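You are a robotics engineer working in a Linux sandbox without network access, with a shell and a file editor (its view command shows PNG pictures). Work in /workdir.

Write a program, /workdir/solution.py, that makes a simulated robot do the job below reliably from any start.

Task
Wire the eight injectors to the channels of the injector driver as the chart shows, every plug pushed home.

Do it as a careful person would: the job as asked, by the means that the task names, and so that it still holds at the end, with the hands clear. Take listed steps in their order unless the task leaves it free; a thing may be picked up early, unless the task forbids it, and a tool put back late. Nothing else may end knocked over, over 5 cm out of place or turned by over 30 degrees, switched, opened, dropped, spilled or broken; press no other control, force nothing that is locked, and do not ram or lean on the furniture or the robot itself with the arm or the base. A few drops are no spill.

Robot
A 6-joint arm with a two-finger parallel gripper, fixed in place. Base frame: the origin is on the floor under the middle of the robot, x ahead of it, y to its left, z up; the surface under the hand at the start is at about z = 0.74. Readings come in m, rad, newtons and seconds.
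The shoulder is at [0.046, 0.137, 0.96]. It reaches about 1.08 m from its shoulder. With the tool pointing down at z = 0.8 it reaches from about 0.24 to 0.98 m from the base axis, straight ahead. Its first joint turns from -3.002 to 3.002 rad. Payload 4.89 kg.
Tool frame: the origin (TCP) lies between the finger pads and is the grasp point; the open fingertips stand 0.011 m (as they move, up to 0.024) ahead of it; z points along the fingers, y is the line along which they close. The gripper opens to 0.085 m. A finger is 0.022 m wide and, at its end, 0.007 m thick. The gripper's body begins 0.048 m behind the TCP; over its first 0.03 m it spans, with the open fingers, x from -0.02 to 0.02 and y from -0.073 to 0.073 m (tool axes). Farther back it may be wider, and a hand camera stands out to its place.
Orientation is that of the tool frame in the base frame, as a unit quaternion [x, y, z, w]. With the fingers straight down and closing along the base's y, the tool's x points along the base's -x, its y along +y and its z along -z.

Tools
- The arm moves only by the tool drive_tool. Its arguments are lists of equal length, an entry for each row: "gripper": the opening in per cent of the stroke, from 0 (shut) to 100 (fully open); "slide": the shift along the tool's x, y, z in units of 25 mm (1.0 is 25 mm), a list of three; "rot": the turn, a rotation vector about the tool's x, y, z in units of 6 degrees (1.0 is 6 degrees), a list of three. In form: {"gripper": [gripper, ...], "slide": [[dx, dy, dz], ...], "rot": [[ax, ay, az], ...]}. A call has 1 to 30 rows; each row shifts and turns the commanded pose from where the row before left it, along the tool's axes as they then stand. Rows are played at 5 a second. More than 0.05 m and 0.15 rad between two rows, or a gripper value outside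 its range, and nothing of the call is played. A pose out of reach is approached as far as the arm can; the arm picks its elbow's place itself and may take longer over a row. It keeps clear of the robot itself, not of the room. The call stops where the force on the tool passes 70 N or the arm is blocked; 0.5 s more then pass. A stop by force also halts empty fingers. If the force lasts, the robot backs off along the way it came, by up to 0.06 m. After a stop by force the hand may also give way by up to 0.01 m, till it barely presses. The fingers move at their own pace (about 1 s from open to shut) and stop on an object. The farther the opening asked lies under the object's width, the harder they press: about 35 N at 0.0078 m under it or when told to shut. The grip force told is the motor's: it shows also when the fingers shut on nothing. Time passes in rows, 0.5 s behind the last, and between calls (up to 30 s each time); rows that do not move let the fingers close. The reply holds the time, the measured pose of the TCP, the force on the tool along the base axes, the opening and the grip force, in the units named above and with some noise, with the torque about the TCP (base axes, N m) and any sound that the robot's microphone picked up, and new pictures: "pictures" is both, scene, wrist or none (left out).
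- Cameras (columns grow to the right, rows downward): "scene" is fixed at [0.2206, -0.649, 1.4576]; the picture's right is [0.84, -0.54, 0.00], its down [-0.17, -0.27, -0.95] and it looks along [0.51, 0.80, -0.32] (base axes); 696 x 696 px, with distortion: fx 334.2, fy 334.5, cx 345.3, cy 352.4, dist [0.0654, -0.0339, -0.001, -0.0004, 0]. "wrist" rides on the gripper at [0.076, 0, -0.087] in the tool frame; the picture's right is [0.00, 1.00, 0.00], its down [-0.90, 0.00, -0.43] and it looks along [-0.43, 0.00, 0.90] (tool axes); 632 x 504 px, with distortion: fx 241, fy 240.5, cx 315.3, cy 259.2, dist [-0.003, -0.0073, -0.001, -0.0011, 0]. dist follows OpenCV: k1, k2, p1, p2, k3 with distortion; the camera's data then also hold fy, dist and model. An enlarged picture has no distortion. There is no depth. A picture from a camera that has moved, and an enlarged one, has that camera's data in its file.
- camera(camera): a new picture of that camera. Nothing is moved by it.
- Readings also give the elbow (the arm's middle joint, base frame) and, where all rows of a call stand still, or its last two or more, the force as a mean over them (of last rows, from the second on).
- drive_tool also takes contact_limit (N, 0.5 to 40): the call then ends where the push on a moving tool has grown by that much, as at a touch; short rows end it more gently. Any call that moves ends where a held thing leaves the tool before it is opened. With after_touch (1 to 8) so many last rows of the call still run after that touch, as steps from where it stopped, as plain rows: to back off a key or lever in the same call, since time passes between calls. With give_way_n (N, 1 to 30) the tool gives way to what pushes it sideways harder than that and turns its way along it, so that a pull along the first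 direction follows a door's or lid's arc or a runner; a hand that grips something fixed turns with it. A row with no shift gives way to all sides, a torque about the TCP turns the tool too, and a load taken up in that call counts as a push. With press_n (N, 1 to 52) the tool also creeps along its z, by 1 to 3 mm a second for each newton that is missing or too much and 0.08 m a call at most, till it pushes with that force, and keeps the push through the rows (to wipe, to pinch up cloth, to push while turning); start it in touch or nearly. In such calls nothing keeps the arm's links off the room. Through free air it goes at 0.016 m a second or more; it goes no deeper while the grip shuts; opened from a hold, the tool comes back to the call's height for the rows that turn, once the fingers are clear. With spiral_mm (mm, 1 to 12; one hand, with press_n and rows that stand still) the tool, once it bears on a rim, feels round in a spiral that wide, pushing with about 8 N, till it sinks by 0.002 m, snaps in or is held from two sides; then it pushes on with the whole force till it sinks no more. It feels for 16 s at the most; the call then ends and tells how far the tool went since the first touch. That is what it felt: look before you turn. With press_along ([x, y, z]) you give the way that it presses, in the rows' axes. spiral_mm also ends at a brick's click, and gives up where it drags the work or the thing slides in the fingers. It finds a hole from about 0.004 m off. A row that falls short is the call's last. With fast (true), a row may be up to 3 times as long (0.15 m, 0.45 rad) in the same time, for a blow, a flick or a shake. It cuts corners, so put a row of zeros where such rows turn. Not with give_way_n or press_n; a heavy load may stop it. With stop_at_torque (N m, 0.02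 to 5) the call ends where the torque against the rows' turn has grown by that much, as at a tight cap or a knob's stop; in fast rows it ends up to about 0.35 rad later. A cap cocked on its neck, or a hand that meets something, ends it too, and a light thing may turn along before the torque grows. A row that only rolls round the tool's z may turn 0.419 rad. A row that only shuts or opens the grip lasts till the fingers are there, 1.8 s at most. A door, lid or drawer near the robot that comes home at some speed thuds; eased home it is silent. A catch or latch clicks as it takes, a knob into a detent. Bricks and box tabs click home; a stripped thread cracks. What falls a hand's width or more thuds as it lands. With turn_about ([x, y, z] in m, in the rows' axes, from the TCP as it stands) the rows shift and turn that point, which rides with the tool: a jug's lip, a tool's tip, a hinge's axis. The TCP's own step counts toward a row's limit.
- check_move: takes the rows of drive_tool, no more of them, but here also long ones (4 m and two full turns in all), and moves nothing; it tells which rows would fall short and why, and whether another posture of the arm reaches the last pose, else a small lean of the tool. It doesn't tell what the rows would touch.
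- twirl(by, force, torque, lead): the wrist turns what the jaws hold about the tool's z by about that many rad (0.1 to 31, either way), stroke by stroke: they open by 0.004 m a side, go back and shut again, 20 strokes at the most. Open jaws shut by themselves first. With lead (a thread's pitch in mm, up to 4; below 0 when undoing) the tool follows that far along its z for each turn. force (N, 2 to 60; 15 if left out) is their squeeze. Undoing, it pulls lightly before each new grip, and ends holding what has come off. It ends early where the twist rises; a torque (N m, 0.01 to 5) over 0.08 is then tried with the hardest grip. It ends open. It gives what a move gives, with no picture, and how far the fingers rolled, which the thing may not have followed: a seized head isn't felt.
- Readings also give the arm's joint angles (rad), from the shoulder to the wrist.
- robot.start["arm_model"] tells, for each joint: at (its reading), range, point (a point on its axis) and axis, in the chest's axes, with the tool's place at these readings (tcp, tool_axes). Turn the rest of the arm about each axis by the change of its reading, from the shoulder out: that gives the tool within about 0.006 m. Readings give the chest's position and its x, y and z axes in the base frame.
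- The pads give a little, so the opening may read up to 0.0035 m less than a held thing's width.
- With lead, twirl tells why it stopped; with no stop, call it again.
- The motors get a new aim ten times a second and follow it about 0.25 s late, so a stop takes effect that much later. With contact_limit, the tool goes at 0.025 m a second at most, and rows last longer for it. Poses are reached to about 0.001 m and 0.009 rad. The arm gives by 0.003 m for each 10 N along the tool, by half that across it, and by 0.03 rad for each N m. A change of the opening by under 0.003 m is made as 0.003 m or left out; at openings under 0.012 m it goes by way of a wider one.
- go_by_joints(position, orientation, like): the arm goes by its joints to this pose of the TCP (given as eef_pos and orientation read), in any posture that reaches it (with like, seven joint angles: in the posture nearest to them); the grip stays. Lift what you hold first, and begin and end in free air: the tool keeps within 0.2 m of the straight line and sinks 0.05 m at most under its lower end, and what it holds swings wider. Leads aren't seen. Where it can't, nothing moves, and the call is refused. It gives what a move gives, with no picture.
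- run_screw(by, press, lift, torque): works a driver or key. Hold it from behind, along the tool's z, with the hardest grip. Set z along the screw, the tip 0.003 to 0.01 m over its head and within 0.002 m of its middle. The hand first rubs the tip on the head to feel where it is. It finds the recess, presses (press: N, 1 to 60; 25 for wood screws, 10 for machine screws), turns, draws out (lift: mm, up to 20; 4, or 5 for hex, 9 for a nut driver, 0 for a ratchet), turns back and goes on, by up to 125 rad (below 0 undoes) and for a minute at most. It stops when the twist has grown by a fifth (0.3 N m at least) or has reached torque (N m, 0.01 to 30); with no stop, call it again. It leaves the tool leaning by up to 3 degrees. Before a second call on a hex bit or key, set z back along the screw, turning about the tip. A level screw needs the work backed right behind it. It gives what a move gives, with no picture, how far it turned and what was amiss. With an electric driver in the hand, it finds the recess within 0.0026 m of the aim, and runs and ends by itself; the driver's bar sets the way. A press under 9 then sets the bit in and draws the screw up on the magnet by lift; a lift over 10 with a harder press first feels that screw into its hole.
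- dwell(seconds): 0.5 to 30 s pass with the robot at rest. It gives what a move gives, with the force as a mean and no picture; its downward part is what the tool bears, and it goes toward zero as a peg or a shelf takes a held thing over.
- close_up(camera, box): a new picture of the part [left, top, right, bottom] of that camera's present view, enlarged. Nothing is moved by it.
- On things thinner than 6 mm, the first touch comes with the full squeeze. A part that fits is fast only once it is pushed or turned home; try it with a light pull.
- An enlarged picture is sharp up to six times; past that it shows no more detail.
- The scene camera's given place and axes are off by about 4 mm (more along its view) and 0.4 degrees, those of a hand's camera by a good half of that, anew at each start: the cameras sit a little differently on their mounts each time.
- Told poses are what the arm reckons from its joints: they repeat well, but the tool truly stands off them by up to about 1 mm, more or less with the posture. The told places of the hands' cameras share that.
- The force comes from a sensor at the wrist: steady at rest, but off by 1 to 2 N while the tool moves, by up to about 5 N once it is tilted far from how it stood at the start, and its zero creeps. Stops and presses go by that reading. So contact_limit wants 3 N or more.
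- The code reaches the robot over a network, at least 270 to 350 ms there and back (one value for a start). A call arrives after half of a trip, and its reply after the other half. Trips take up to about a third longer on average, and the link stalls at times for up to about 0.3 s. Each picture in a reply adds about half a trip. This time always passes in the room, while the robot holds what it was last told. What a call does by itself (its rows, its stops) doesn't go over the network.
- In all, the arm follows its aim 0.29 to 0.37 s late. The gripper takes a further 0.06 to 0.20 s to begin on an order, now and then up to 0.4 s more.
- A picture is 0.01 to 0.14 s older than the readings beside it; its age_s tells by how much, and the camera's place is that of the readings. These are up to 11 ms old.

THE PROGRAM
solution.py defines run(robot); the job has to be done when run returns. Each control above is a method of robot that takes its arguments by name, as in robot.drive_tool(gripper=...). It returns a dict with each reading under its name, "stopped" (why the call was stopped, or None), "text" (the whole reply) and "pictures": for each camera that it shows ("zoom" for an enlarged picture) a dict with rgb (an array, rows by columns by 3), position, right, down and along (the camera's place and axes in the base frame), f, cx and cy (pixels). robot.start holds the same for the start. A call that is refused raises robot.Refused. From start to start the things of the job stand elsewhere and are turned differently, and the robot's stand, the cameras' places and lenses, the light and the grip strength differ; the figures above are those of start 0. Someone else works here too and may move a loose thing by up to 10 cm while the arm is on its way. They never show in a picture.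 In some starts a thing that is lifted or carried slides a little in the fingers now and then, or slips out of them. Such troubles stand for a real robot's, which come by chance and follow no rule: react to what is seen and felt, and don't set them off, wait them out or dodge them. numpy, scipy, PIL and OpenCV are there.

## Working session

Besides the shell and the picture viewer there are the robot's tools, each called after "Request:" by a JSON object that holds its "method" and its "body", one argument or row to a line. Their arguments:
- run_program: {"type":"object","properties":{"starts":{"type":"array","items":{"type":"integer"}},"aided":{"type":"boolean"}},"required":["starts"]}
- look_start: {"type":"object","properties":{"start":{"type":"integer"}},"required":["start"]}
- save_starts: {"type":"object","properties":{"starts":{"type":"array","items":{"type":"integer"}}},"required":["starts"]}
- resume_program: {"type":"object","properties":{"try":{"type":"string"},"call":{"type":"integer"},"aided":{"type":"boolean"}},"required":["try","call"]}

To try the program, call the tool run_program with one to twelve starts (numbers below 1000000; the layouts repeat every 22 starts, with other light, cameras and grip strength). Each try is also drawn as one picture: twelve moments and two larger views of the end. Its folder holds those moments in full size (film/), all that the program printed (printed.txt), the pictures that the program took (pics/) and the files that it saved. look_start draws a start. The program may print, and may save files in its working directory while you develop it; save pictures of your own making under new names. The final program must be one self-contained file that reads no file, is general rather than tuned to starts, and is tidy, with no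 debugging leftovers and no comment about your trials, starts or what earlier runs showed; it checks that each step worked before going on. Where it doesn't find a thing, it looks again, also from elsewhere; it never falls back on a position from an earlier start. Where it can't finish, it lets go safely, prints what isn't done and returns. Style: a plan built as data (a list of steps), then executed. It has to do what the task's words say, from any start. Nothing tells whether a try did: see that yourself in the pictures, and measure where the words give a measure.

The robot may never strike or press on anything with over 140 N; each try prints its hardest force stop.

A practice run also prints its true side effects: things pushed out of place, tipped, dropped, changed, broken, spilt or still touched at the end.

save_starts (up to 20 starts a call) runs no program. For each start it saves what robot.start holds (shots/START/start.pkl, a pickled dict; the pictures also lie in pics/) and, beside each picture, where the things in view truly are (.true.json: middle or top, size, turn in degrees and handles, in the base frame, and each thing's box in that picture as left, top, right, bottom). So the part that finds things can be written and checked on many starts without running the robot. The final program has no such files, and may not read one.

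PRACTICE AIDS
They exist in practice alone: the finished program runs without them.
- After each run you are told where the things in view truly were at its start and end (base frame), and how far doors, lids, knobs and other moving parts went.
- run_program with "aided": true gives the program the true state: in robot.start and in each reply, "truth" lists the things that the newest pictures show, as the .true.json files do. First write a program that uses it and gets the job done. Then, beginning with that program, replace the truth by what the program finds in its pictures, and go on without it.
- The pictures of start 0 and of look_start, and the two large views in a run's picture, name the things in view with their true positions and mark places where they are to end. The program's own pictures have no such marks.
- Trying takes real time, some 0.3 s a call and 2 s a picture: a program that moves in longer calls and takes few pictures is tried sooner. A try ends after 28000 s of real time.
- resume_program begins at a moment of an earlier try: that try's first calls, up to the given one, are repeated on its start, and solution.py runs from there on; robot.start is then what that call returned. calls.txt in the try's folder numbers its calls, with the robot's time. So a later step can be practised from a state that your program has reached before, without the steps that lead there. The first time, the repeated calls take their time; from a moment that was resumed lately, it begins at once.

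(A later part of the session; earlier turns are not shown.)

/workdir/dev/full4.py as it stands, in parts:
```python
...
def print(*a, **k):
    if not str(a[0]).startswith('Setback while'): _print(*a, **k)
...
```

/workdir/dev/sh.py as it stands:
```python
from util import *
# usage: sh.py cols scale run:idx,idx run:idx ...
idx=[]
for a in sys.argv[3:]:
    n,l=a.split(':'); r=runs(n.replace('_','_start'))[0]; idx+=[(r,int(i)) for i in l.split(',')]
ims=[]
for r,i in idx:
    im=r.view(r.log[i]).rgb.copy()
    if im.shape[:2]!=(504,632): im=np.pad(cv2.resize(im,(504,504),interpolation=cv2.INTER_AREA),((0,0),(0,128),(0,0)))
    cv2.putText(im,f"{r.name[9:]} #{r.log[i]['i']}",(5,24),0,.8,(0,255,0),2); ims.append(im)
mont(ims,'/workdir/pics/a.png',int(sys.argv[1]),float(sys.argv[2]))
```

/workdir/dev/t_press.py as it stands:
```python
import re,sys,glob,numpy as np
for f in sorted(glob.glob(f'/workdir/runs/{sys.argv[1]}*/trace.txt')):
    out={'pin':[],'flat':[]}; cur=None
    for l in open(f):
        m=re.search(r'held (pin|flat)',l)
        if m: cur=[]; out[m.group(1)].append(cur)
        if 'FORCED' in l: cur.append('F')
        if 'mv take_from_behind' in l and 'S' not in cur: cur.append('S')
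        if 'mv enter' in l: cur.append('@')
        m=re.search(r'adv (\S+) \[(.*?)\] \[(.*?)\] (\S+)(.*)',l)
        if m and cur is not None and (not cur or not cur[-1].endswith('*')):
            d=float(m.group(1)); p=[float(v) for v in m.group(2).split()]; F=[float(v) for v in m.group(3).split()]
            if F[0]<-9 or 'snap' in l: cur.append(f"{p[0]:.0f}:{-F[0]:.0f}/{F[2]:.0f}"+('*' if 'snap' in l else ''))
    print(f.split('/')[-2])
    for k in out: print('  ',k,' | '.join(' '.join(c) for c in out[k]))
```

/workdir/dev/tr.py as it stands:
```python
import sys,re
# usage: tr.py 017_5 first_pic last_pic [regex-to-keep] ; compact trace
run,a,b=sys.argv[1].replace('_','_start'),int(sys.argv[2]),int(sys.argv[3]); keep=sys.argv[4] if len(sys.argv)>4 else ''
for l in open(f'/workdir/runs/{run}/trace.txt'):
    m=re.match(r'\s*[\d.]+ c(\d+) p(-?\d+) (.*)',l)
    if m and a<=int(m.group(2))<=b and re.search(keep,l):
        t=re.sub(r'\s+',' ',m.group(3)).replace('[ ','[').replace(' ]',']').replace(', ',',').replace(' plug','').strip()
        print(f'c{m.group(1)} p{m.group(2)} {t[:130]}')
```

Request:
{"method": "run_program", "body": {
  "starts": [1,4,5,13,6,7,8,10]
}}

```text
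start 1: the program ran to its end; ended at 464 s after 226 calls; force stops 0; side effects: none; picture: runs/018_start1/film.png
truly, at the start (base frame, m): red injector lead middle [0.274, 0.429, 0.743]; red pin plug middle [0.331, 0.331, 0.746], turned -139.0 degrees; red flat plug middle [0.361, 0.361, 0.746], turned -139.0 degrees; blue injector lead middle [0.255, 0.585, 0.743]; blue pin plug middle [0.338, 0.507, 0.746], turned -123.0 degrees; blue flat plug middle [0.358, 0.544, 0.746], turned -123.0 degrees; yellow injector lead middle [0.324, 0.681, 0.744]; yellow pin plug middle [0.379, 0.58, 0.746], turned -142.0 degrees; yellow flat plug middle [0.408, 0.611, 0.746], turned -141.0 degrees; green injector lead middle [0.374, 0.708, 0.744]; green pin plug middle [0.457, 0.633, 0.746], turned -124.0 degrees; green flat plug middle [0.477, 0.665, 0.746], turned -122.0 degrees; white injector lead middle [0.673, 0.021, 0.743]; white pin plug middle [0.595, 0.104, 0.746], turned 33.0 degrees; white flat plug middle [0.632, 0.124, 0.746], turned 33.0 degrees; orange injector lead middle [0.767, 0.059, 0.743]
truly, at the end (base frame, m): red injector lead middle [0.438, 0.346, 0.834]; red pin plug middle [0.509, 0.344, 0.77], turned -45.0 degrees; red flat plug middle [0.538, 0.438, 0.886], turned -45.0 degrees; blue injector lead middle [0.255, 0.585, 0.743]; blue pin plug middle [0.338, 0.507, 0.746], turned -123.0 degrees; blue flat plug middle [0.358, 0.544, 0.746], turned -123.0 degrees; yellow injector lead middle [0.324, 0.681, 0.744]; yellow pin plug middle [0.379, 0.58, 0.746], turned -142.0 degrees; yellow flat plug middle [0.408, 0.611, 0.746], turned -141.0 degrees; green injector lead middle [0.374, 0.708, 0.744]; green pin plug middle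 [0.457, 0.633, 0.746], turned -124.0 degrees; green flat plug middle [0.477, 0.665, 0.746], turned -122.0 degrees; white injector lead middle [0.513, 0.173, 0.747]; white pin plug middle [0.542, 0.311, 0.769], turned -45.0 degrees; white flat plug middle [0.652, 0.104, 0.746], turned -106.0 degrees; orange injector lead middle [0.517, 0.081, 0.744]
Could not plug a lead into channel E.
Not done: A-1, B-2, C-7, E-4, F-5, G-6, H-8
snaps; 3; pops; 0; thuds; 0; chan E p29: the arm did not arrive: it fell short; chan E p44: the orange pin plug has shifted in the fingers; chan E p52: the orange pin plug has shifted in the fingers; chan E p60: the orange pin plug has shifted in the fingers

start 4: the program ran to its end; ended at 922 s after 475 calls; force stops 0; side effects: none; picture: runs/018_start4/film.png
truly, at the start (base frame, m): red injector lead middle [0.253, 0.358, 0.743]; red pin plug middle [0.356, 0.312, 0.746], turned -103.0 degrees; red flat plug middle [0.363, 0.353, 0.746], turned -104.0 degrees; blue injector lead middle [0.312, 0.543, 0.743]; blue pin plug middle [0.383, 0.454, 0.746], turned -131.0 degrees; blue flat plug middle [0.408, 0.488, 0.746], turned -131.0 degrees; yellow injector lead middle [0.347, 0.631, 0.743]; yellow pin plug middle [0.417, 0.544, 0.746], turned -133.0 degrees; yellow flat plug middle [0.436, 0.567, 0.746], turned -135.0 degrees; green injector lead middle [0.376, 0.696, 0.743]; green pin plug middle [0.468, 0.631, 0.746], turned -116.0 degrees; green flat plug middle [0.483, 0.667, 0.746], turned -115.0 degrees; white injector lead middle [0.817, -0.019, 0.744]; white pin plug middle [0.704, 0.003, 0.746], turned 70.0 degrees; white flat plug middle [0.724, 0.036, 0.746], turned 70.0 degrees; orange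 injector lead middle [0.708, 0.031, 0.747]
truly, at the end (base frame, m): red injector lead middle [0.472, 0.322, 0.815]; red pin plug middle [0.544, 0.308, 0.77], turned -45.0 degrees; red flat plug middle [0.573, 0.402, 0.886], turned -45.0 degrees; blue injector lead middle [0.312, 0.543, 0.743]; blue pin plug middle [0.383, 0.454, 0.746], turned -131.0 degrees; blue flat plug middle [0.408, 0.488, 0.746], turned -131.0 degrees; yellow injector lead middle [0.347, 0.631, 0.743]; yellow pin plug middle [0.417, 0.544, 0.746], turned -133.0 degrees; yellow flat plug middle [0.436, 0.567, 0.746], turned -135.0 degrees; green injector lead middle [0.376, 0.696, 0.743]; green pin plug middle [0.468, 0.631, 0.746], turned -116.0 degrees; green flat plug middle [0.483, 0.667, 0.746], turned -115.0 degrees; white injector lead middle [0.822, 0.074, 0.755]; white pin plug middle [0.73, 0.011, 0.746], turned -132.0 degrees; white flat plug middle [0.719, 0.043, 0.749], turned -165.0 degrees; orange injector lead middle [0.543, 0.242, 0.833]
Could not plug that lead into injector 5.
Not done: A-1, B-2, C-7, F-5, G-6, H-8
snaps; 9; pops; 3; thuds; 1; chan E p30: the orange pin plug did not click; inje F p70: the fingers do not get at the black flat plug; inje F p78: the arm did not arrive: stopped in row 5: the held; inje F p94: the arm did not arrive: stopped in row 17: the hel

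start 5: the program ran to its end; ended at 933 s after 490 calls; force stops 0; side effects: none; picture: runs/018_start5/film.png
truly, at the start (base frame, m): red injector lead middle [0.24, 0.454, 0.743]; red pin plug middle [0.261, 0.341, 0.746], turned -160.0 degrees; red flat plug middle [0.299, 0.362, 0.746], turned -159.0 degrees; blue injector lead middle [0.248, 0.546, 0.743]; blue pin plug middle [0.321, 0.464, 0.746], turned -130.0 degrees; blue flat plug middle [0.337, 0.481, 0.746], turned -132.0 degrees; yellow injector lead middle [0.336, 0.62, 0.743]; yellow pin plug middle [0.402, 0.525, 0.746], turned -139.0 degrees; yellow flat plug middle [0.424, 0.559, 0.746], turned -133.0 degrees; green injector lead middle [0.379, 0.69, 0.743]; green pin plug middle [0.452, 0.606, 0.746], turned -130.0 degrees; green flat plug middle [0.474, 0.633, 0.746], turned -127.0 degrees; white injector lead middle [0.703, -0.097, 0.743]; white pin plug middle [0.649, 0.003, 0.746], turned 18.0 degrees; white flat plug middle [0.69, 0.013, 0.746], turned 18.0 degrees; orange injector lead middle [0.739, 0.009, 0.743]
truly, at the end (base frame, m): red injector lead middle [0.488, 0.294, 0.856]; red pin plug middle [0.544, 0.308, 0.77], turned -45.0 degrees; red flat plug middle [0.573, 0.402, 0.886], turned -45.0 degrees; blue injector lead middle [0.552, 0.244, 0.84]; blue pin plug middle [0.512, 0.34, 0.77], turned -45.0 degrees; blue flat plug middle [0.704, 0.272, 0.886], turned -45.0 degrees; yellow injector lead middle [0.397, 0.385, 0.844]; yellow pin plug middle [0.447, 0.406, 0.77], turned -45.0 degrees; yellow flat plug middle [0.508, 0.467, 0.886], turned -45.0 degrees; green injector lead middle [0.425, 0.361, 0.832]; green pin plug middle [0.479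, 0.373, 0.77], turned -45.0 degrees; green flat plug middle [0.541, 0.435, 0.886], turned -45.0 degrees; white injector lead middle [0.536, 0.249, 0.843]; white pin plug middle [0.577, 0.276, 0.77], turned -45.0 degrees; white flat plug middle [0.606, 0.37, 0.886], turned -45.0 degrees; orange injector lead middle [0.582, 0.215, 0.851]
All eight injectors are wired as the chart shows.
snaps; 16; pops; 0; thuds; 0; inje D p17: the red flat plug has shifted in the fingers; inje E p45: the white flat plug did not click; chan B p116: the arm did not arrive: stopped in row 1: the held

start 13: the program ran to its end; ended at 976 s after 482 calls; force stops 0; side effects: none; picture: runs/018_start13/film.png
truly, at the start (base frame, m): red injector lead middle [0.329, 0.396, 0.743]; red pin plug middle [0.429, 0.342, 0.746], turned -108.0 degrees; red flat plug middle [0.439, 0.383, 0.746], turned -108.0 degrees; blue injector lead middle [0.387, 0.486, 0.743]; blue pin plug middle [0.485, 0.428, 0.746], turned -110.0 degrees; blue flat plug middle [0.496, 0.469, 0.746], turned -110.0 degrees; yellow injector lead middle [0.477, 0.582, 0.743]; yellow pin plug middle [0.545, 0.491, 0.746], turned -133.0 degrees; yellow flat plug middle [0.571, 0.524, 0.746], turned -133.0 degrees; green injector lead middle [0.548, 0.677, 0.743]; green pin plug middle [0.629, 0.596, 0.746], turned -124.0 degrees; green flat plug middle [0.65, 0.633, 0.746], turned -124.0 degrees; white injector lead middle [0.93, -0.084, 0.743]; white pin plug middle [0.834, -0.023, 0.746], turned 47.0 degrees; white flat plug middle [0.865, 0.005, 0.746], turned 47.0 degrees; orange injector lead middle [0.815, 0.049, 0.743]
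truly, at the end (base frame, m): red injector lead middle [0.603, 0.261, 0.815]; red pin plug middle [0.651, 0.273, 0.77], turned -45.0 degrees; red flat plug middle [0.68, 0.367, 0.886], turned -45.0 degrees; blue injector lead middle [0.652, 0.213, 0.842]; blue pin plug middle [0.618, 0.305, 0.77], turned -45.0 degrees; blue flat plug middle [0.81, 0.237, 0.886], turned -45.0 degrees; yellow injector lead middle [0.532, 0.324, 0.841]; yellow pin plug middle [0.585, 0.338, 0.77], turned -45.0 degrees; yellow flat plug middle [0.647, 0.399, 0.886], turned -45.0 degrees; green injector lead middle [0.503, 0.35, 0.846]; green pin plug middle [0.553, 0.37, 0.77], turned -45.0 degrees; green flat plug middle [0.614, 0.432, 0.887], turned -45.0 degrees; white injector lead middle [0.658, 0.194, 0.84]; white pin plug middle [0.715, 0.206, 0.769], turned -44.0 degrees; white flat plug middle [0.745, 0.302, 0.886], turned -45.0 degrees; orange injector lead middle [0.706, 0.23, 0.818]
All eight injectors are wired as the chart shows.
snaps; 16; pops; 0; thuds; 0; inje E p38: the orange flat plug did not click

start 6: the program ran to its end; ended at 953 s after 459 calls; force stops 0; side effects: none; picture: runs/018_start6/film.png
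truly, at the start (base frame, m): red injector lead middle [0.226, 0.431, 0.743]; red pin plug middle [0.335, 0.399, 0.746], turned -96.0 degrees; red flat plug middle [0.336, 0.441, 0.746], turned -96.0 degrees; blue injector lead middle [0.272, 0.666, 0.743]; blue pin plug middle [0.339, 0.574, 0.746], turned -133.0 degrees; blue flat plug middle [0.366, 0.607, 0.746], turned -133.0 degrees; yellow injector lead middle [0.359, 0.7, 0.743]; yellow pin plug middle [0.426, 0.608, 0.746], turned -133.0 degrees; yellow flat plug middle [0.453, 0.641, 0.746], turned -133.0 degrees; green injector lead middle [0.413, 0.795, 0.743]; green pin plug middle [0.476, 0.701, 0.746], turned -135.0 degrees; green flat plug middle [0.504, 0.732, 0.746], turned -135.0 degrees; white injector lead middle [0.693, 0.16, 0.743]; white pin plug middle [0.604, 0.213, 0.746], turned 67.0 degrees; white flat plug middle [0.623, 0.25, 0.746], turned 66.0 degrees; orange injector lead middle [0.795, 0.15, 0.743]
truly, at the end (base frame, m): red injector lead middle [0.5, 0.365, 0.808]; red pin plug middle [0.545, 0.379, 0.77], turned -45.0 degrees; red flat plug middle [0.574, 0.473, 0.886], turned -45.0 degrees; blue injector lead middle [0.546, 0.317, 0.834]; blue pin plug middle [0.512, 0.411, 0.77], turned -45.0 degrees; blue flat plug middle [0.704, 0.343, 0.886], turned -45.0 degrees; yellow injector lead middle [0.454, 0.429, 0.84]; yellow pin plug middle [0.479, 0.444, 0.77], turned -45.0 degrees; yellow flat plug middle [0.541, 0.505, 0.886], turned -45.0 degrees; green injector lead middle [0.394, 0.462, 0.832]; green pin plug middle [0.447, 0.476, 0.77], turned -45.0 degrees; green flat plug middle [0.508, 0.538, 0.886], turned -45.0 degrees; white injector lead middle [0.544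, 0.312, 0.835]; white pin plug middle [0.61, 0.314, 0.77], turned -45.0 degrees; white flat plug middle [0.638, 0.408, 0.886], turned -45.0 degrees; orange injector lead middle [0.574, 0.318, 0.82]
All eight injectors are wired as the chart shows.
snaps; 16; pops; 0; thuds; 0; chan E p28: the orange pin plug did not click

start 7: the program ran to its end; ended at 1161 s after 559 calls; force stops 0; side effects: none; picture: runs/018_start7/film.png
truly, at the start (base frame, m): red injector lead middle [0.283, 0.34, 0.743]; red pin plug middle [0.363, 0.259, 0.746], turned -125.0 degrees; red flat plug middle [0.384, 0.295, 0.746], turned -125.0 degrees; blue injector lead middle [0.347, 0.515, 0.744]; blue pin plug middle [0.375, 0.402, 0.746], turned -158.0 degrees; blue flat plug middle [0.392, 0.42, 0.747], turned -167.0 degrees; yellow injector lead middle [0.399, 0.517, 0.744]; yellow pin plug middle [0.465, 0.425, 0.746], turned -135.0 degrees; yellow flat plug middle [0.492, 0.457, 0.746], turned -134.0 degrees; green injector lead middle [0.448, 0.617, 0.743]; green pin plug middle [0.494, 0.514, 0.746], turned -145.0 degrees; green flat plug middle [0.527, 0.54, 0.746], turned -145.0 degrees; white injector lead middle [0.708, -0.145, 0.743]; white pin plug middle [0.625, -0.067, 0.746], turned 36.0 degrees; white flat plug middle [0.661, -0.044, 0.746], turned 36.0 degrees; orange injector lead middle [0.779, -0.005, 0.743]
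truly, at the end (base frame, m): red injector lead middle [0.551, 0.199, 0.843]; red pin plug middle [0.58, 0.202, 0.77], turned -45.0 degrees; red flat plug middle [0.609, 0.296, 0.886], turned -45.0 degrees; blue injector lead middle [0.427, 0.29, 0.834]; blue pin plug middle [0.482, 0.3, 0.77], turned -45.0 degrees; blue flat plug middle [0.544, 0.361, 0.886], turned -45.0 degrees; yellow injector lead middle [0.482, 0.249, 0.834]; yellow pin plug middle [0.515, 0.267, 0.77], turned -45.0 degrees; yellow flat plug middle [0.576, 0.329, 0.886], turned -45.0 degrees; green injector lead middle [0.59, 0.137, 0.839]; green pin plug middle [0.547, 0.235, 0.77], turned -45.0 degrees; green flat plug middle [0.739, 0.166, 0.886], turned -45.0 degrees; white injector lead middle [0.573, 0.141, 0.841]; white pin plug middle [0.612, 0.17, 0.77], turned -45.0 degrees; white flat plug middle [0.641, 0.264, 0.886], turned -45.0 degrees; orange injector lead middle [0.597, 0.117, 0.846]
All eight injectors are wired as the chart shows.
snaps; 17; pops; 1; thuds; 0; inje E p31: the white flat plug did not click

start 8: the program ran to its end; ended at 941 s after 490 calls; force stops 0; side effects: none; picture: runs/018_start8/film.png
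truly, at the start (base frame, m): red injector lead middle [0.441, 0.352, 0.743]; red pin plug middle [0.457, 0.248, 0.746], turned -174.0 degrees; red flat plug middle [0.498, 0.255, 0.746], turned -174.0 degrees; blue injector lead middle [0.396, 0.505, 0.743]; blue pin plug middle [0.446, 0.403, 0.746], turned -143.0 degrees; blue flat plug middle [0.478, 0.431, 0.746], turned -143.0 degrees; yellow injector lead middle [0.471, 0.519, 0.743]; yellow pin plug middle [0.535, 0.425, 0.746], turned -135.0 degrees; yellow flat plug middle [0.563, 0.457, 0.746], turned -135.0 degrees; green injector lead middle [0.533, 0.586, 0.743]; green pin plug middle [0.591, 0.488, 0.746], turned -139.0 degrees; green flat plug middle [0.621, 0.518, 0.746], turned -139.0 degrees; white injector lead middle [0.81, -0.004, 0.743]; white pin plug middle [0.696, 0.004, 0.746], turned 75.0 degrees; white flat plug middle [0.71, 0.044, 0.746], turned 75.0 degrees; orange injector lead middle [0.882, -0.127, 0.743]
truly, at the end (base frame, m): red injector lead middle [0.611, 0.173, 0.843]; red pin plug middle [0.65, 0.202, 0.77], turned -45.0 degrees; red flat plug middle [0.68, 0.296, 0.886], turned -45.0 degrees; blue injector lead middle [0.657, 0.136, 0.839]; blue pin plug middle [0.618, 0.235, 0.77], turned -45.0 degrees; blue flat plug middle [0.81, 0.166, 0.886], turned -45.0 degrees; yellow injector lead middle [0.532, 0.252, 0.842]; yellow pin plug middle [0.585, 0.267, 0.77], turned -45.0 degrees; yellow flat plug middle [0.647, 0.328, 0.886], turned -45.0 degrees; green injector lead middle [0.504, 0.278, 0.845]; green pin plug middle [0.553, 0.3, 0.77], turned -45.0 degrees; green flat plug middle [0.614, 0.361, 0.886], turned -45.0 degrees; white injector lead middle [0.646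, 0.14, 0.841]; white pin plug middle [0.683, 0.17, 0.77], turned -45.0 degrees; white flat plug middle [0.712, 0.263, 0.886], turned -45.0 degrees; orange injector lead middle [0.669, 0.115, 0.846]
All eight injectors are wired as the chart shows.
snaps; 16; pops; 0; thuds; 0; inje E p40: the white flat plug did not click

start 10: the program ran to its end; ended at 896 s after 436 calls; force stops 0; side effects: none; picture: runs/018_start10/film.png
truly, at the start (base frame, m): red injector lead middle [0.555, -0.06, 0.744]; red pin plug middle [0.46, -0.109, 0.746], turned 116.0 degrees; red flat plug middle [0.481, -0.145, 0.746], turned 116.0 degrees; blue injector lead middle [0.582, 0.035, 0.743]; blue pin plug middle [0.494, -0.036, 0.746], turned 140.0 degrees; blue flat plug middle [0.528, -0.061, 0.746], turned 140.0 degrees; yellow injector lead middle [0.733, -0.02, 0.743]; yellow pin plug middle [0.68, -0.121, 0.746], turned 163.0 degrees; yellow flat plug middle [0.721, -0.13, 0.746], turned 163.0 degrees; green injector lead middle [0.746, -0.253, 0.743]; green pin plug middle [0.712, -0.361, 0.746], turned 173.0 degrees; green flat plug middle [0.754, -0.363, 0.746], turned 173.0 degrees; white injector lead middle [0.173, -0.413, 0.743]; white pin plug middle [0.209, -0.306, 0.746], turned -29.0 degrees; white flat plug middle [0.244, -0.329, 0.746], turned -29.0 degrees; orange injector lead middle [0.15, -0.524, 0.743]
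truly, at the end (base frame, m): red injector lead middle [0.435, -0.221, 0.807]; red pin plug middle [0.45, -0.262, 0.77], turned -135.0 degrees; red flat plug middle [0.544, -0.291, 0.886], turned -135.0 degrees; blue injector lead middle [0.389, -0.263, 0.84]; blue pin plug middle [0.482, -0.229, 0.77], turned -135.0 degrees; blue flat plug middle [0.414, -0.421, 0.886], turned -135.0 degrees; yellow injector lead middle [0.499, -0.17, 0.841]; yellow pin plug middle [0.515, -0.197, 0.77], turned -135.0 degrees; yellow flat plug middle [0.576, -0.258, 0.886], turned -136.0 degrees; green injector lead middle [0.538, -0.109, 0.831]; green pin plug middle [0.547, -0.164, 0.77], turned -135.0 degrees; green flat plug middle [0.609, -0.226, 0.886], turned -135.0 degrees; white injector lead middle [0.387, -0.257, 0.842]; white pin plug middle [0.417, -0.294, 0.77], turned -135.0 degrees; white flat plug middle [0.511, -0.323, 0.886], turned -134.0 degrees; orange injector lead middle [0.364, -0.279, 0.846]
All eight injectors are wired as the chart shows.
snaps; 16; pops; 0; thuds; 0; inje E p37: the white flat plug did not click
```

```bash
cd /workdir
python3 dev/tr.py 018_1 28 30; echo; python3 dev/t_press.py 018
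```

```text
c70 p28 saw white pin [-122,-209,6] 78 0.9
c73 p28 grip white pin True [-123,-214,29] 78 12.8
c75 p28 mv hoist_and_lay [-123,-217,531] 78 F [0.0,0.7,-0.9] w 12.8
c76 p28 mv hoist_and_lay [-91,-322,441] 70 F [0.3,0.5,-0.9] w 12.8
c77 p28 mv hoist_and_lay [-92,-106,60] 70 F [0.1,0.1,-0.4] w 12.8
c78 p28 mv bring_to_channel [-49,-23,53] 0 F [-0.1,-0.2,-0.8] w 13.2
c79 p29 socket pin [0.6 0.1 -0.2] 0.93
c79 p29 held pin [18.1 0. -24.6] tip [-2. 0.2 1.9] [0.3 -0.7 0.6] 0.93
c80 p29 adv -19.0 [-19.3 -0.2 0.1] [0. -0. -0.5] 13.2
c81 p29 adv -11.0 [-12.8 0. 0.6] [-5.1 -0.3 2.9] 12.8
c82 p29 adv -8.0 [-10.6 0. 0.3] [-7.7 1.1 3.7] 12.8
c82 p29 FORCED SHOVE
c83 p29 adv -2.0 [-8.2 -0.2 0.3] [-16.4 0.2 6.2] 12.8
c84 p29 mv regrip [-26,-23,51] 0 F [-0.2,0.1,0.0] w 22.0 it fell short
c85 p29 mv advance [-43,-23,46] 0 F [0.2,0.1,-0.4] w 22.0 it fell short
c85 p29 SETBACK the arm did not arrive: it fell short
c87 p30 mv lay_down [-93,-123,59] 0 F [0.3,0.1,-0.6] w 22.0
c88 p30 mv lay_down [-91,-123,35] 0 F [0.1,-0.3,-0.4] w 22.0
c90 p30 STEP_channel E
c91 p30 mv climb [-94,-162,210] 0 F [0.1,0.1,-0.8] w 40.0

018_start1
   pin -0:20/1* | F -8:16/6 |  |  |  |  | 
   flat -5:10/2 1:19/0*
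018_start10
   pin -1:20/2* | F -6:10/3 -1:22/3* | -0:19/3* | -1:24/5* | -1:24/4* | -0:20/4* | -1:21/7* | -0:19/5*
   flat 1:16/1* | -4:10/3 F -4:10/3 F -6:11/2 | 1:16/1* | -5:10/-1 0:20/-0* | -5:10/0 0:19/2* | -5:9/-0 0:20/2* | 1:19/-1* | 1:15/-1* | -5:9/2 1:18/2*
018_start13
   pin -0:22/2* | F -6:11/2 -0:22/3* | -1:25/2* | -0:24/2* | -0:20/3* | 0:20/2* | 0:20/2* | 0:22/2*
   flat 1:16/-2* | F F -5:9/1 | 1:20/-2* | 0:20/-0* | 2:15/-1* | 1:19/-1* | 1:17/0* | 1:18/0* | 1:20/1*
018_start4
   pin -0:23/4* | F -6:14/2 F -5:10/-0 | 0:24/4* | 0:24/2* | -0:22/4* | 0:18/1* | 0:21/3*
   flat 1:17/0* | -5:10/1 F -5:11/1 0:21/-0* | -5:10/1 |  |  | 
018_start5
   pin -0:21/2* | F -7:14/5 -0:22/2* | -1:24/4* | -1:22/4* | 0:23/3* | -0:22/2* | -0:21/5* | 0:20/2*
   flat  | 1:20/-1* | -5:10/-1 F -5:10/-1 F -5:13/1 | -5:10/-1 0:20/0* | 0:18/-0* | 0:21/3* | -5:10/0 0:22/0* | -5:10/1 0:22/-0* | -5:10/2 0:20/1* | -5:10/2 1:19/1*
018_start6
   pin -0:22/5* | F -4:9/2 F | 0:23/2* | -0:23/5* | -0:20/2* | -0:22/1* | 0:23/5* | -0:23/4* | 0:20/4*
   flat -5:9/-0 2:18/1* | F -4:9/-1 -0:22/1* | -4:10/2 1:19/2* | -5:11/2 0:22/0* | 1:16/0* | -5:10/1 2:18/1* | 2:18/0* | 1:18/1*
018_start7
   pin 0:22/2* | F -5:11/2 -1:25/2* | 0:22/4* | -0:24/3* | 0:19/2* | 0:21/2* | 0:22/2* | 0:20/2* | 0:19/2*
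   flat -5:9/1 1:18/1* | F F -6:12/1 | -6:9/1 0:18/-0* | 1:16/0* | -8:16/4 @ 1:15/0 2:16/1* | 1:16/0* | -6:11/2 1:18/1* | 1:16/1* | 1:18/1*
018_start8
   pin -0:24/4* | F -6:13/1 -0:20/1* | -1:24/4* | -0:21/3* | -1:22/2* | -1:26/4* | -0:23/1* | -0:23/2*
   flat -5:10/-2 1:19/-2* | -5:10/1 F -5:10/1 F -5:13/1 | -5:9/0 1:19/-1* | 1:18/-0* | 1:20/-0* | -6:12/-0 1:19/-0* | 2:16/-1* | -5:10/3 0:21/2* | -4:9/1 1:20/0*
```

```bash
cd /workdir && sed -i 's/mv hoist_to/mv hoist_and_lay/' dev/t_hoist.py && python3 dev/t_hoist.py 018 hoist; python3 dev/tr.py 018_4 55 125 'lane|chose|grip|SETB|STEP|left|thud|saw black.* 0\.[4-9]|mv (draw|lay_d)' | head -70
```

```text
018_start1
  p28 E hoist white pin [-123, -214] 78 -> [-92, -106]  70 | flat [-92, -281] -69 #32
  p43 E hoist orange pin [-16, -256] 72 -> [-91, -105]  70 | flat [-83, -301] -38 #47 pin [-84, -124] 6 #48
  p51 E hoist orange pin [-89, -126] 8 -> [-91, -105]  70 | flat [-111, -261] -37 #55 pin [-87, -122] -5 #56
  p59 E hoist orange pin [-91, -122] -2 -> [-93, -107]  70 | flat [-79, -294] -37 #63 pin [-84, -124] 3 #64
  p67 E hoist orange pin [-90, -124] 4 -> [-92, -105]  70 | flat [-93, -271] -36 #71 pin [-92, -122] -6 #72
  p75 E hoist orange pin [-99, -123] -3 -> [-91, -106]  70 |
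018_start10
  p15 D hoist red pin [-112, 147] -108 -> [-122, 105]  -70 | flat [-88, 303] 39 #18
  p29 E hoist white pin [-149, -186] 105 -> [-91, -105]  70 | flat [-104, -280] -72 #32
  p66 G hoist purple pin [65, -258] 86 -> [-91, -197]  70 | flat [-85, -369] -68 #69
  p124 A hoist green pin [239, 145] -51 -> [-92, 243]  -70 | flat [-96, 413] 70 #127
018_start13
  p10 D hoist red pin [-125, 236] -62 -> [-90, 105]  -70 | flat [-111, 275] 75 #13
  p24 E hoist orange pin [-111, -161] 82 -> [-92, -106]  70 | flat [-110, -299] -108 #27
  p52 F hoist white pin [-91, -325] 92 -> [-90, -153]  70 | flat [-91, -296] -62 #55
  p77 G hoist black flat [173, -294] 62 -> [-101, -432]  -70 | flat [-99, -439] -58 #79 pin [-61, -164] 45 #80
  p99 H hoist purple pin [50, -295] 118 -> [-91, -243]  70 | flat [-59, -375] -52 #102
018_start4
  p12 D hoist red pin [-147, 165] -60 -> [-92, 106]  -70 | flat [-79, 283] 65 #15
  p29 E hoist orange pin [-105, -185] 86 -> [-90, -106]  70 | flat [-139, -273] -55 #33 pin [-89, -123] -5 #34
  p37 E hoist orange pin [-95, -121] -5 -> [-91, -104]  70 | flat [-138, -254] -77 #40
  p63 F hoist black pin [129, -322] 81 -> [-90, -151]  70 | flat [-113, -337] -73 #66
  p94 F hoist black pin [-23, -69] 0 -> [-62, -208]  0 | pin [77, -244] -28 #100
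  p120 F hoist purple flat [68, -281] 67 -> [-130, -396]  -70 | flat [-127, -405] -63 #122 pin [-84, -134] 43 #123
  p126 F hoist purple pin [-22, -69] 0 -> [-91, -152]  70 | flat [-113, -333] -63 #129
  p150 F hoist purple pin [-23, -69] 0 -> [-92, -152]  70 | flat [-118, -332] -69 #153
018_start5
  p31 E hoist white pin [-161, -275] 61 -> [-91, -105]  70 | flat [-122, -240] -68 #34
  p74 G hoist purple pin [62, -320] 90 -> [-91, -197]  70 | flat [-107, -353] -66 #77
  p129 B hoist green pin [133, 307] -84 -> [-91, 198]  -70 | flat [-90, 368] 69 #132
018_start6
  p10 D hoist red pin [-151, 193] -52 -> [-91, 106]  -70 | flat [-79, 282] 64 #13
  p27 E hoist orange pin [-59, -232] 115 -> [-101, -105]  70 | flat [-101, -305] -37 #31 pin [-83, -115] 14 #32
  p35 E hoist orange cord [-119, -127] 16 -> [-101, -106]  70 | flat [-90, -375] -70 #37 pin [-84, -70] 52 #38
  p68 G hoist purple pin [78, -285] 86 -> [-91, -197]  70 | flat [-69, -348] -51 #71
  p126 A hoist green pin [169, 307] -91 -> [-91, 244]  -70 | flat [-114, 394] 69 #129
018_start7
  p23 E hoist white pin [-171, -208] 81 -> [-90, -107]  70 | flat [-81, -279] -67 #26
  p45 E hoist white pin [-22, -23] 0 -> [-92, -106]  70 | flat [-101, -263] -64 #48
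  p80 G hoist black pin [155, -262] 95 -> [-91, -198]  70 | flat [-91, -324] -59 #83
  p97 H hoist purple pin [65, -309] 110 -> [-91, -244]  70 | flat [-97, -410] -69 #100
  p118 C hoist green pin [149, 312] -102 -> [-91, 152]  -70 | flat [-93, 321] 72 #121
  p135 B hoist yellow flat [107, 271] -91 -> [-101, 432]  70 | pin [-53, 190] -35 #137 flat [-99, 441] 58 #138
  p155 A hoist blue flat [41, 248] -137 -> [-100, 478]  70 | flat [-99, 488] 56 #157 pin [-76, 222] -45 #158
018_start8
  p12 D hoist red pin [-111, 199] -129 -> [-90, 106]  -70 | flat [-126, 229] 53 #15
  p26 E hoist white pin [-115, -157] 111 -> [-90, -106]  70 | flat [-131, -279] -80 #29
  p81 G hoist purple pin [70, -285] 109 -> [-91, -198]  70 | flat [-83, -321] -54 #84
  p102 H hoist black cord [201, -230] 81 -> [-100, -479]  -70 | flat [-73, -505] -33 #104 pin [-32, -276] 26 #105
  p119 C hoist blue pin [-13, 319] -98 -> [-90, 152]  -70 | flat [-90, 325] 68 #122
c167 p59 saw black flat [171,-321,6] 80 0.91
c168 p60 saw black pin [129,-315,6] 81 0.82
c169 p61 chose black pin hoist
c171 p62 lane [[-90.0,-149.0],[-130.0,-399.0]]
c173 p63 saw black pin [130,-317,6] 81 0.85
c176 p63 grip black pin True [129,-322,29] 81 12.8
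c189 p64 STEP_injector F
c193 p66 saw black flat [-113,-337,6] -73 0.89
c198 p70 saw black flat [-112,-336,6] -76 0.92
c203 p70 grip black flat False [-114,-329,54] -76 26.0
c205 p70 mv grip [-122,-295,38] -76 F [-0.1,1.0,1.3] w 8.0 stopped in row 1: the force on the tool changed by as much as was aske
c206 p70 grip black cord False [-123,-294,50] -76 8.0
c206 p70 SETBACK the fingers do not get at the black flat
c207 p71 STEP_injector F
c210 p73 saw black flat [-114,-336,6] -78 0.85
c215 p77 saw black flat [-115,-335,6] -76 0.91
c217 p77 mv grip [-116,-330,32] -76 F [0.4,-0.7,7.0] w 26.4
c218 p77 mv grip [-115,-331,34] -76 F [1.2,-0.2,9.0] w 16.8
c218 p77 grip black flat True [-115,-331,34] -76 16.8
c226 p78 mv advance [75,-26,176] -1 F [-7.4,-0.8,2.8] w 0.0 stopped in row 5: the held thing left the tool; the commanded pose is
c226 p78 SETBACK the arm did not arrive: stopped in row 5: the held thing left the tool; the commanded pose is now the measured one
c229 p79 STEP_injector F
c248 p94 lane [[-90.0,-149.0],[-130.0,-399.0]]
c252 p94 grip black pin True [-23,-69,51] 0 12.8
c256 p94 mv hoist_and_lay [-62,-208,530] 0 F [-0.2,1.0,0.6] w 0.0 heard: thud stopped in row 17: the held thing left the tool; the commande
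c256 p94 SETBACK the arm did not arrive: stopped in row 17: the held thing left the tool; the commanded pose is now the measured one
c259 p95 STEP_injector F
c265 p100 saw black pin [77,-244,6] -28 0.71
c274 p108 saw black pin [75,-244,6] -27 0.64
c282 p115 saw black pin [78,-244,6] -20 0.66
c285 p118 chose purple flat hoist
c287 p119 lane [[-90.0,-149.0],[-130.0,-399.0]]
c292 p120 grip purple flat True [68,-281,29] 67 17.2
c298 p120 mv lay_down [-130,-396,61] -70 F [-0.1,0.7,0.1] w 16.8
c299 p120 mv lay_down [-130,-399,34] -70 F [-0.4,0.8,-0.6] w 16.8
c310 p124 grip purple pin True [-88,-138,29] 43 12.8
c312 p124 mv draw_to [-92,-159,60] 0 F [0.3,0.7,-0.5] w 13.2
```

```bash
cd /workdir && python3 dev/sh.py 3 0.75 018_4:70,77,78,79,95,130 && python3 dev/tr.py 018_4 77 78 | tail -9; grep -h "short" runs/0*/calls.txt runs/0*/printed.txt | head -5
```

```text
c220 p77 mv climb [-61,-209,210] 0 F [-0.2,0.8,-1.1] w 16.8
c221 p77 mv bring_to_injector [49,-22,173] 0 F [-0.1,1.2,0.0] w 16.8
c222 p78 socket flat [-0.4 0.2 0.1] 0.56
c222 p78 held flat [15.5 -0. -29.5] tip [2.9 -0.2 -0.8] [0.2 -0.2 -5.6] 0.91
c223 p78 adv -13.0 [-13.4 0.4 0.8] [-0.4 0.6 -0.5] 16.8
c224 p78 adv -5.0 [-5.9 -0.2 0.1] [-3.7 0.4 -0.3] 16.8
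c225 p78 adv -2.0 [-5.3 -0.2 0.3] [-9.5 -0.7 1.2] 16.8
c226 p78 mv advance [75,-26,176] -1 F [-7.4,-0.8,2.8] w 0.0 stopped in row 5: the held thing left the tool; the commanded pose is
c226 p78 SETBACK the arm did not arrive: stopped in row 5: the held thing left the tool; the commanded pose is now the measured one
    raise Setback("the arm fell short")
<run_path>.Setback: the arm fell short
CHECK would fall short: row 3, 4, 5, 6, 7, 8 (row 3: the arm would meet the robot's body; short by 0.043 m and 0.052 rad; another posture of the arm reaches the last pose)
out of reach, approached as far as the arm can: row 3 (row 3: the arm would meet the robot's body; short by 0.043 m and 0.052 rad)
the arm fell short
```

View /workdir/pics/a.png

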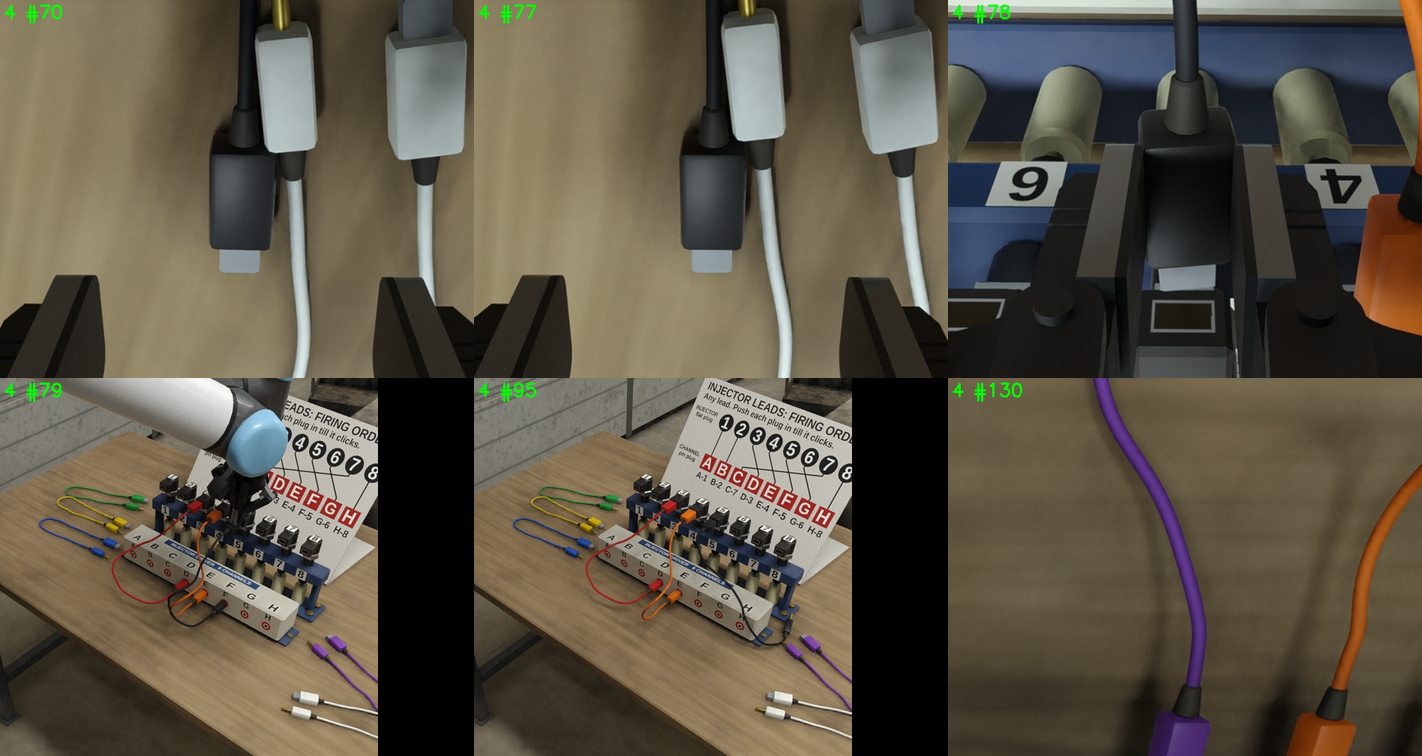

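```bash
cd /workdir && python3 dev/tr.py 018_5 16 17 'saw|grip|held|mv'; echo; python3 dev/tr.py 018_5 115 116 'saw|grip|held|mv|SET'; echo; python3 dev/tr.py 018_7 31 46 'saw white.* 0\.[3-9]|grip|STEP|lane|lay_d'; echo; python3 dev/tr.py 018_8 102 106 'saw|grip|mv grip';  echo; python3 dev/tr.py 018_6 35 35 'saw|grip|mv grip'; cat runs/018*/trace.txt | grep "grip.*True" | sed -E 's/.*grip \w+ (\w+) plug True \[[-0-9]+, [-0-9]+, ([0-9]+)\].*/\1 \2/' | sort | uniq -c | paste -sd';' | sed 's/  */ /g'
```

```text
c39 p16 saw red flat [-90,166,6] 46 0.82
c42 p16 grip red flat True [-93,162,29] 46 17.3
c43 p16 mv bring_to_injector [-96,160,64] 46 F [0.5,-0.2,0.0] w 17.3
c44 p16 mv climb [-60,164,210] 0 F [0.1,-0.7,-0.4] w 17.7
c45 p16 mv bring_to_injector [48,69,169] 0 F [0.1,-0.2,-0.2] w 17.7
c46 p17 held flat [17.8 0. -24.7] tip [0.6 0.3 -3.9] [0.5 5.4 -0.] 0.71

c372 p116 saw yellow pin [41,280,6] -92 0.91
c375 p116 grip yellow pin True [41,286,29] -92 13.1
c377 p116 mv draw_to [34,290,65] -92 F [0.3,-0.8,-0.8] w 0.0 stopped in row 1: the held thing left the tool; the commanded pose is
c377 p116 SETBACK the arm did not arrive: stopped in row 1: the held thing left the tool; the commanded pose is now the measured one

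c103 p31 mv regrip [65,23,169] 0 F [0.1,-0.3,-0.2] w 26.1
c105 p31 mv regrip [40,23,164] 0 F [0.4,-0.5,0.1] w 7.5
c107 p31 mv regrip [41,23,164] 0 F [0.3,-0.1,-0.1] w 26.1
c109 p31 mv regrip [68,23,164] 0 F [0.1,-1.0,0.5] w 17.1
c111 p32 mv lay_down [-72,-163,59] 0 F [0.4,0.0,0.1] w 17.1
c112 p32 mv lay_down [-70,-163,39] 0 F [0.1,0.1,0.7] w 16.8 stopped in row 1: the force on the tool changed by as much as was aske
c114 p32 STEP_injector E
c118 p34 saw white flat [-62,-166,6] -42 0.91
c123 p38 saw white flat [-61,-164,6] -42 0.91
c125 p38 mv grip [-66,-161,38] -42 F [0.4,0.1,1.5] w 26.4 stopped in row 1: the force on the tool changed by as much as was aske
c126 p38 grip white flat False [-67,-158,54] -42 26.4
c128 p38 mv grip [-92,-137,29] -42 F [0.1,-0.4,1.5] w 8.7 stopped in row 1: the force on the tool changed by as much as was aske
c129 p38 grip white cord True [-92,-137,29] -42 2.4
c132 p38 mv lay_down [-92,-123,59] 0 F [-0.0,0.1,0.2] w 2.4
c133 p38 mv lay_down [-90,-123,35] 0 F [0.5,-0.2,0.1] w 2.4
c139 p40 saw white flat [-42,-124,6] -11 0.84
c144 p44 saw white flat [-43,-123,6] -12 0.81
c146 p44 mv grip [-50,-122,36] -12 F [0.3,0.1,1.3] w 26.4 stopped in row 1: the force on the tool changed by as much as was aske
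c147 p44 grip white flat False [-51,-122,54] -12 26.4
c150 p44 grip white cord True [-83,-115,25] -12 2.7
c153 p44 mv lay_down [-93,-203,60] 0 F [0.6,-0.2,-0.9] w 2.7
c154 p44 mv lay_down [-90,-203,35] 0 F [-0.5,0.1,-0.2] w 2.7
c158 p45 lane [[-90.0,-103.0],[-100.0,-343.0]]
c162 p45 grip white pin True [-22,-23,51] 0 13.2

c291 p102 saw black flat [215,-193,6] 71 0.93
c291 p102 grip black flat False [195,-227,85] 82 50.4
c294 p102 grip black cord True [201,-230,26] 81 3.3
c307 p104 saw black flat [-73,-505,6] -33 0.91
c308 p105 saw black pin [-32,-276,6] 26 0.85
c310 p106 saw black pin [-32,-276,6] 27 0.85
c313 p106 grip black pin True [-37,-278,29] 27 13.2

c104 p35 saw orange pin [-79,-116,6] 16 0.68
c106 p35 mv grip [-85,-118,38] 16 F [-0.9,0.1,1.7] w 21.8 stopped in row 1: the force on the tool changed by as much as was aske
c107 p35 grip orange pin False [-88,-119,54] 16 22.1
c110 p35 grip orange cord True [-119,-127,25] 16 2.0
 3 cord 25; 3 cord 26; 2 cord 27; 1 cord 29; 45 flat 29; 19 flat 30; 1 flat 34; 46 pin 29; 13 pin 30; 3 pin 31; 4 pin 51
```

```bash
cd /workdir && python3 dev/sh.py 3 0.7 018_5:16,17,116,117 018_8:102 018_6:35
```

```text
(no output)
```

View /workdir/pics/a.png

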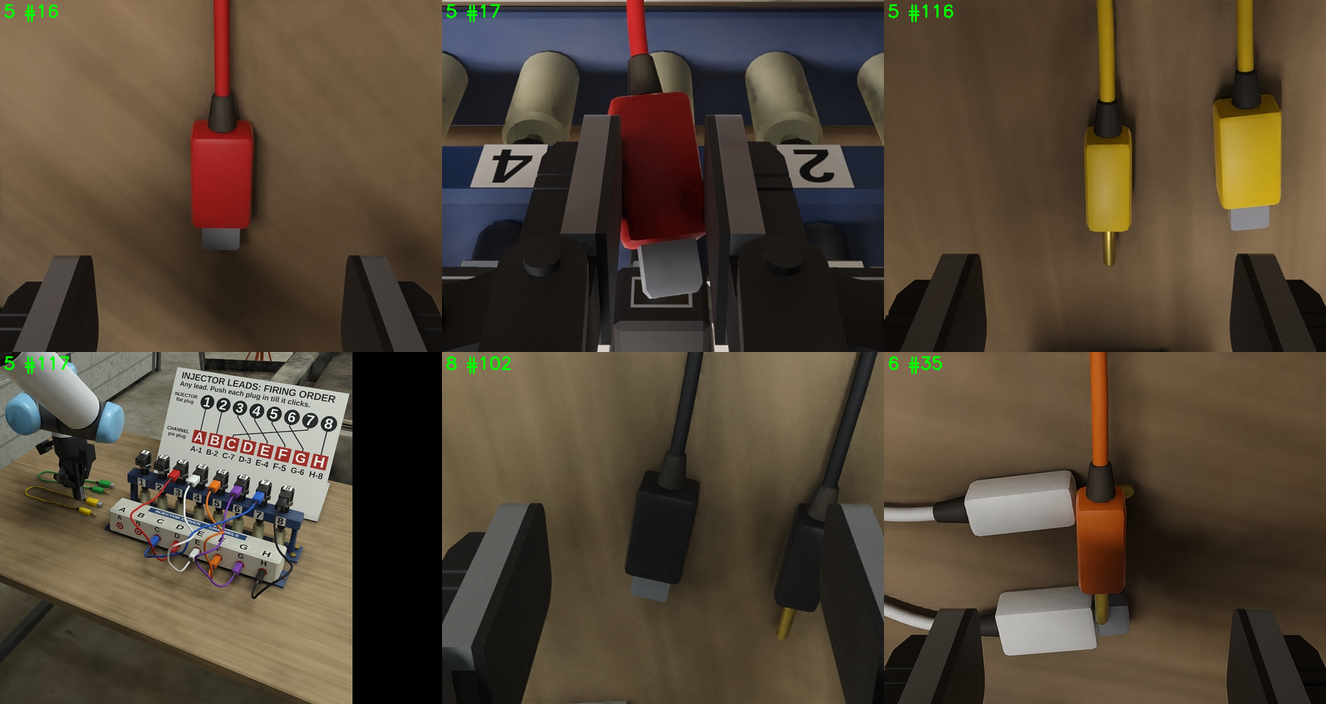

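```bash
cd /workdir && cat > dev/t_width.py <<'E'
import re,sys,glob
for f in sorted(glob.glob(f'/workdir/runs/{sys.argv[1]}*/trace.txt')):
    out=[]; cur=None; n=0
    for l in open(f):
        m=re.search(r'grip \w+ (pin|flat) plug True \[.*\] \S+ (\S+)',l)
        if m: cur=[m.group(1)[0],float(m.group(2))]; out.append(cur)
        m=re.search(r'mv (bring_to_\w+|draw_to|hoist\w+) .* w (\S+)',l)
        if m and cur: cur.append(float(m.group(2)))
    nom={'p':12.8,'f':16.8}
    print(f.split('/')[-2],len(out),*[f"{c[0]}{c[1]}>{c[-1]}" for c in out if max(abs(w-nom[c[0]]) for w in c[1:])>0.25])
E
python3 dev/t_width.py '01[78]'; cat runs/018*/trace.txt | grep ' held ' | sed -E 's/.*held (\w+) .*tip \[(.*)\] \[(.*)\] (.*)/\1 \2 \3 \4/' | python3 -c "
import sys,numpy as np
R=[l.split() for l in sys.stdin]
for k in ('pin','flat'):
    A=np.array([r[1:] for r in R if r[0]==k],float); print(k,len(A),np.median(A,0),np.percentile(np.abs(A),90,axis=0).round(1),np.abs(A).max(0))"
```

```text
017_start0 20 p12.7>13.3 p13.3>12.7 f17.2>16.9 p13.3>13.3 p13.3>12.7 f17.2>16.9 p13.3>13.3 p12.7>12.7 f17.2>16.9 f17.2>16.9 p13.3>12.7 f17.2>3.1 f16.9>17.2 f17.2>16.9
017_start1 17 p12.8>13.2 p13.2>12.8 f17.2>16.8 p12.8>13.2 p13.2>12.8 p12.8>12.8 f16.8>17.2 p12.8>12.8 f17.2>16.8 f16.8>17.2 p13.2>12.8
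017_start13 16 p12.9>13.1 f16.8>17.3 p13.1>13.1 f17.3>16.8 p12.9>13.1 f17.3>17.3 f17.7>17.7 p12.9>13.1 f16.8>17.3 p12.9>12.9 f17.3>17.3 p13.1>13.1 f17.7>17.7 p13.1>13.1 f17.3>16.8
017_start2 20 p13.2>12.8 f17.2>16.8 p12.8>13.2 f17.2>16.8 p12.8>13.2 f18.0>18.0 f17.2>17.2 p13.6>13.6 p12.8>13.2 p13.2>13.2 f17.2>16.8 p13.2>13.2 f17.2>16.8 p12.8>13.2 f17.2>16.8
017_start3 20 p12.9>12.9 p13.2>12.9 p12.9>13.2 p12.9>13.2 f17.2>17.2 f16.8>17.2 p12.9>12.9 f17.2>2.6 p13.2>13.2 f17.2>16.8 p12.9>12.9 p13.2>13.2 f17.2>16.8
017_start4 17 p12.8>12.8 p12.8>12.8 p13.2>12.8 f17.2>16.8 p12.8>13.2 p13.2>12.8 p13.2>12.8 f17.2>16.8 p13.2>2.8 f17.2>2.4 p13.2>12.8 p13.2>13.2 p13.2>12.8 p13.6>13.6
017_start5 6 p12.7>13.1 p13.1>12.7 p12.7>12.7 p13.1>12.7
017_start9 17 p13.2>12.8 f17.2>16.8 p13.2>13.2 p13.2>12.8 p13.2>13.2 p13.6>13.6 p12.8>12.8 f16.8>17.2 p13.2>13.2 f17.2>16.8 p13.2>12.8 f17.2>16.8
018_start1 8 p12.8>13.2 p12.8>13.2 p13.2>12.8 p12.8>12.8 p12.8>12.8 p12.8>13.2 p13.2>12.8
018_start10 17 p13.3>13.3 p12.9>13.3 f17.1>17.1 p12.9>13.3 p12.9>13.3 f17.1>17.1 p12.9>13.3 f17.1>16.8 p12.9>13.3 f17.1>16.8 p12.9>13.3 p12.9>13.3 f17.1>16.8
018_start13 18 p13.1>13.1 f17.3>17.3 p13.1>2.3 f17.3>16.8 p12.9>13.1 f16.8>17.3 f17.9>17.7 p12.9>13.1 f17.3>17.3 p13.1>13.1 f17.3>16.8 p12.9>13.1 f17.3>16.8 p12.9>13.1 f17.3>16.8 p13.1>13.1
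018_start4 15 p13.2>13.2 p12.8>13.2 p13.2>12.8 f17.2>17.2 p12.8>13.2 p12.8>0.0 f17.2>17.2 p12.8>13.2 p13.2>1.6 f17.2>16.8 f17.2>17.2 p13.2>2.8 f16.8>17.2
018_start5 19 p12.7>13.1 f17.3>17.7 f17.3>17.3 p12.7>3.2 f17.3>16.7 p13.1>12.7 p12.7>13.1 f16.7>17.3 p12.7>13.1 p12.7>13.1 f17.3>16.7 p13.1>0.0 p13.1>13.1 f17.3>16.7 p13.1>13.1 f17.3>17.3
018_start6 17 p13.3>13.3 p12.9>2.0 p13.3>13.3 f17.3>17.3 p13.3>13.3 f17.3>16.7 p12.9>13.3 f17.3>16.7 p12.9>13.3 p13.3>13.3 f17.3>16.7 p12.9>13.3 p12.9>13.3
018_start7 20 p12.9>13.2 p12.9>13.2 f16.8>2.7 p13.2>13.2 p13.2>13.2 f17.1>17.1 p12.9>13.2 f16.8>17.1 p13.2>13.2 p13.2>13.2 f16.8>16.8 f17.1>17.1 f17.1>17.1 p13.2>13.2
018_start8 17 p13.2>13.2 f17.1>16.8 p13.2>2.7 f17.1>16.8 p12.9>13.2 p13.2>13.2 f17.1>3.3 p13.2>12.9 p12.9>13.2 f16.8>17.1 p13.2>13.2 p13.2>13.2
pin 64 [0.25 0.   0.   0.1  1.3  0.05 0.88] [1.4 0.3 2.  0.6 2.2 1.4 0.9] [5.2  0.7  8.4  0.7  7.4  2.3  0.95]
flat 61 [ 0.7  0.  -0.8  0.1  0.3  0.   0.9] [1.5 0.4 2.1 0.4 5.1 0.5 0.9] [ 2.9   0.7   7.8   0.5  12.8   5.6   0.97]
```

```bash
cd /workdir && python3 dev/sh.py 3 0.7 018_7:33,38,39,44,45 018_8:100
```

```text
(no output)
```

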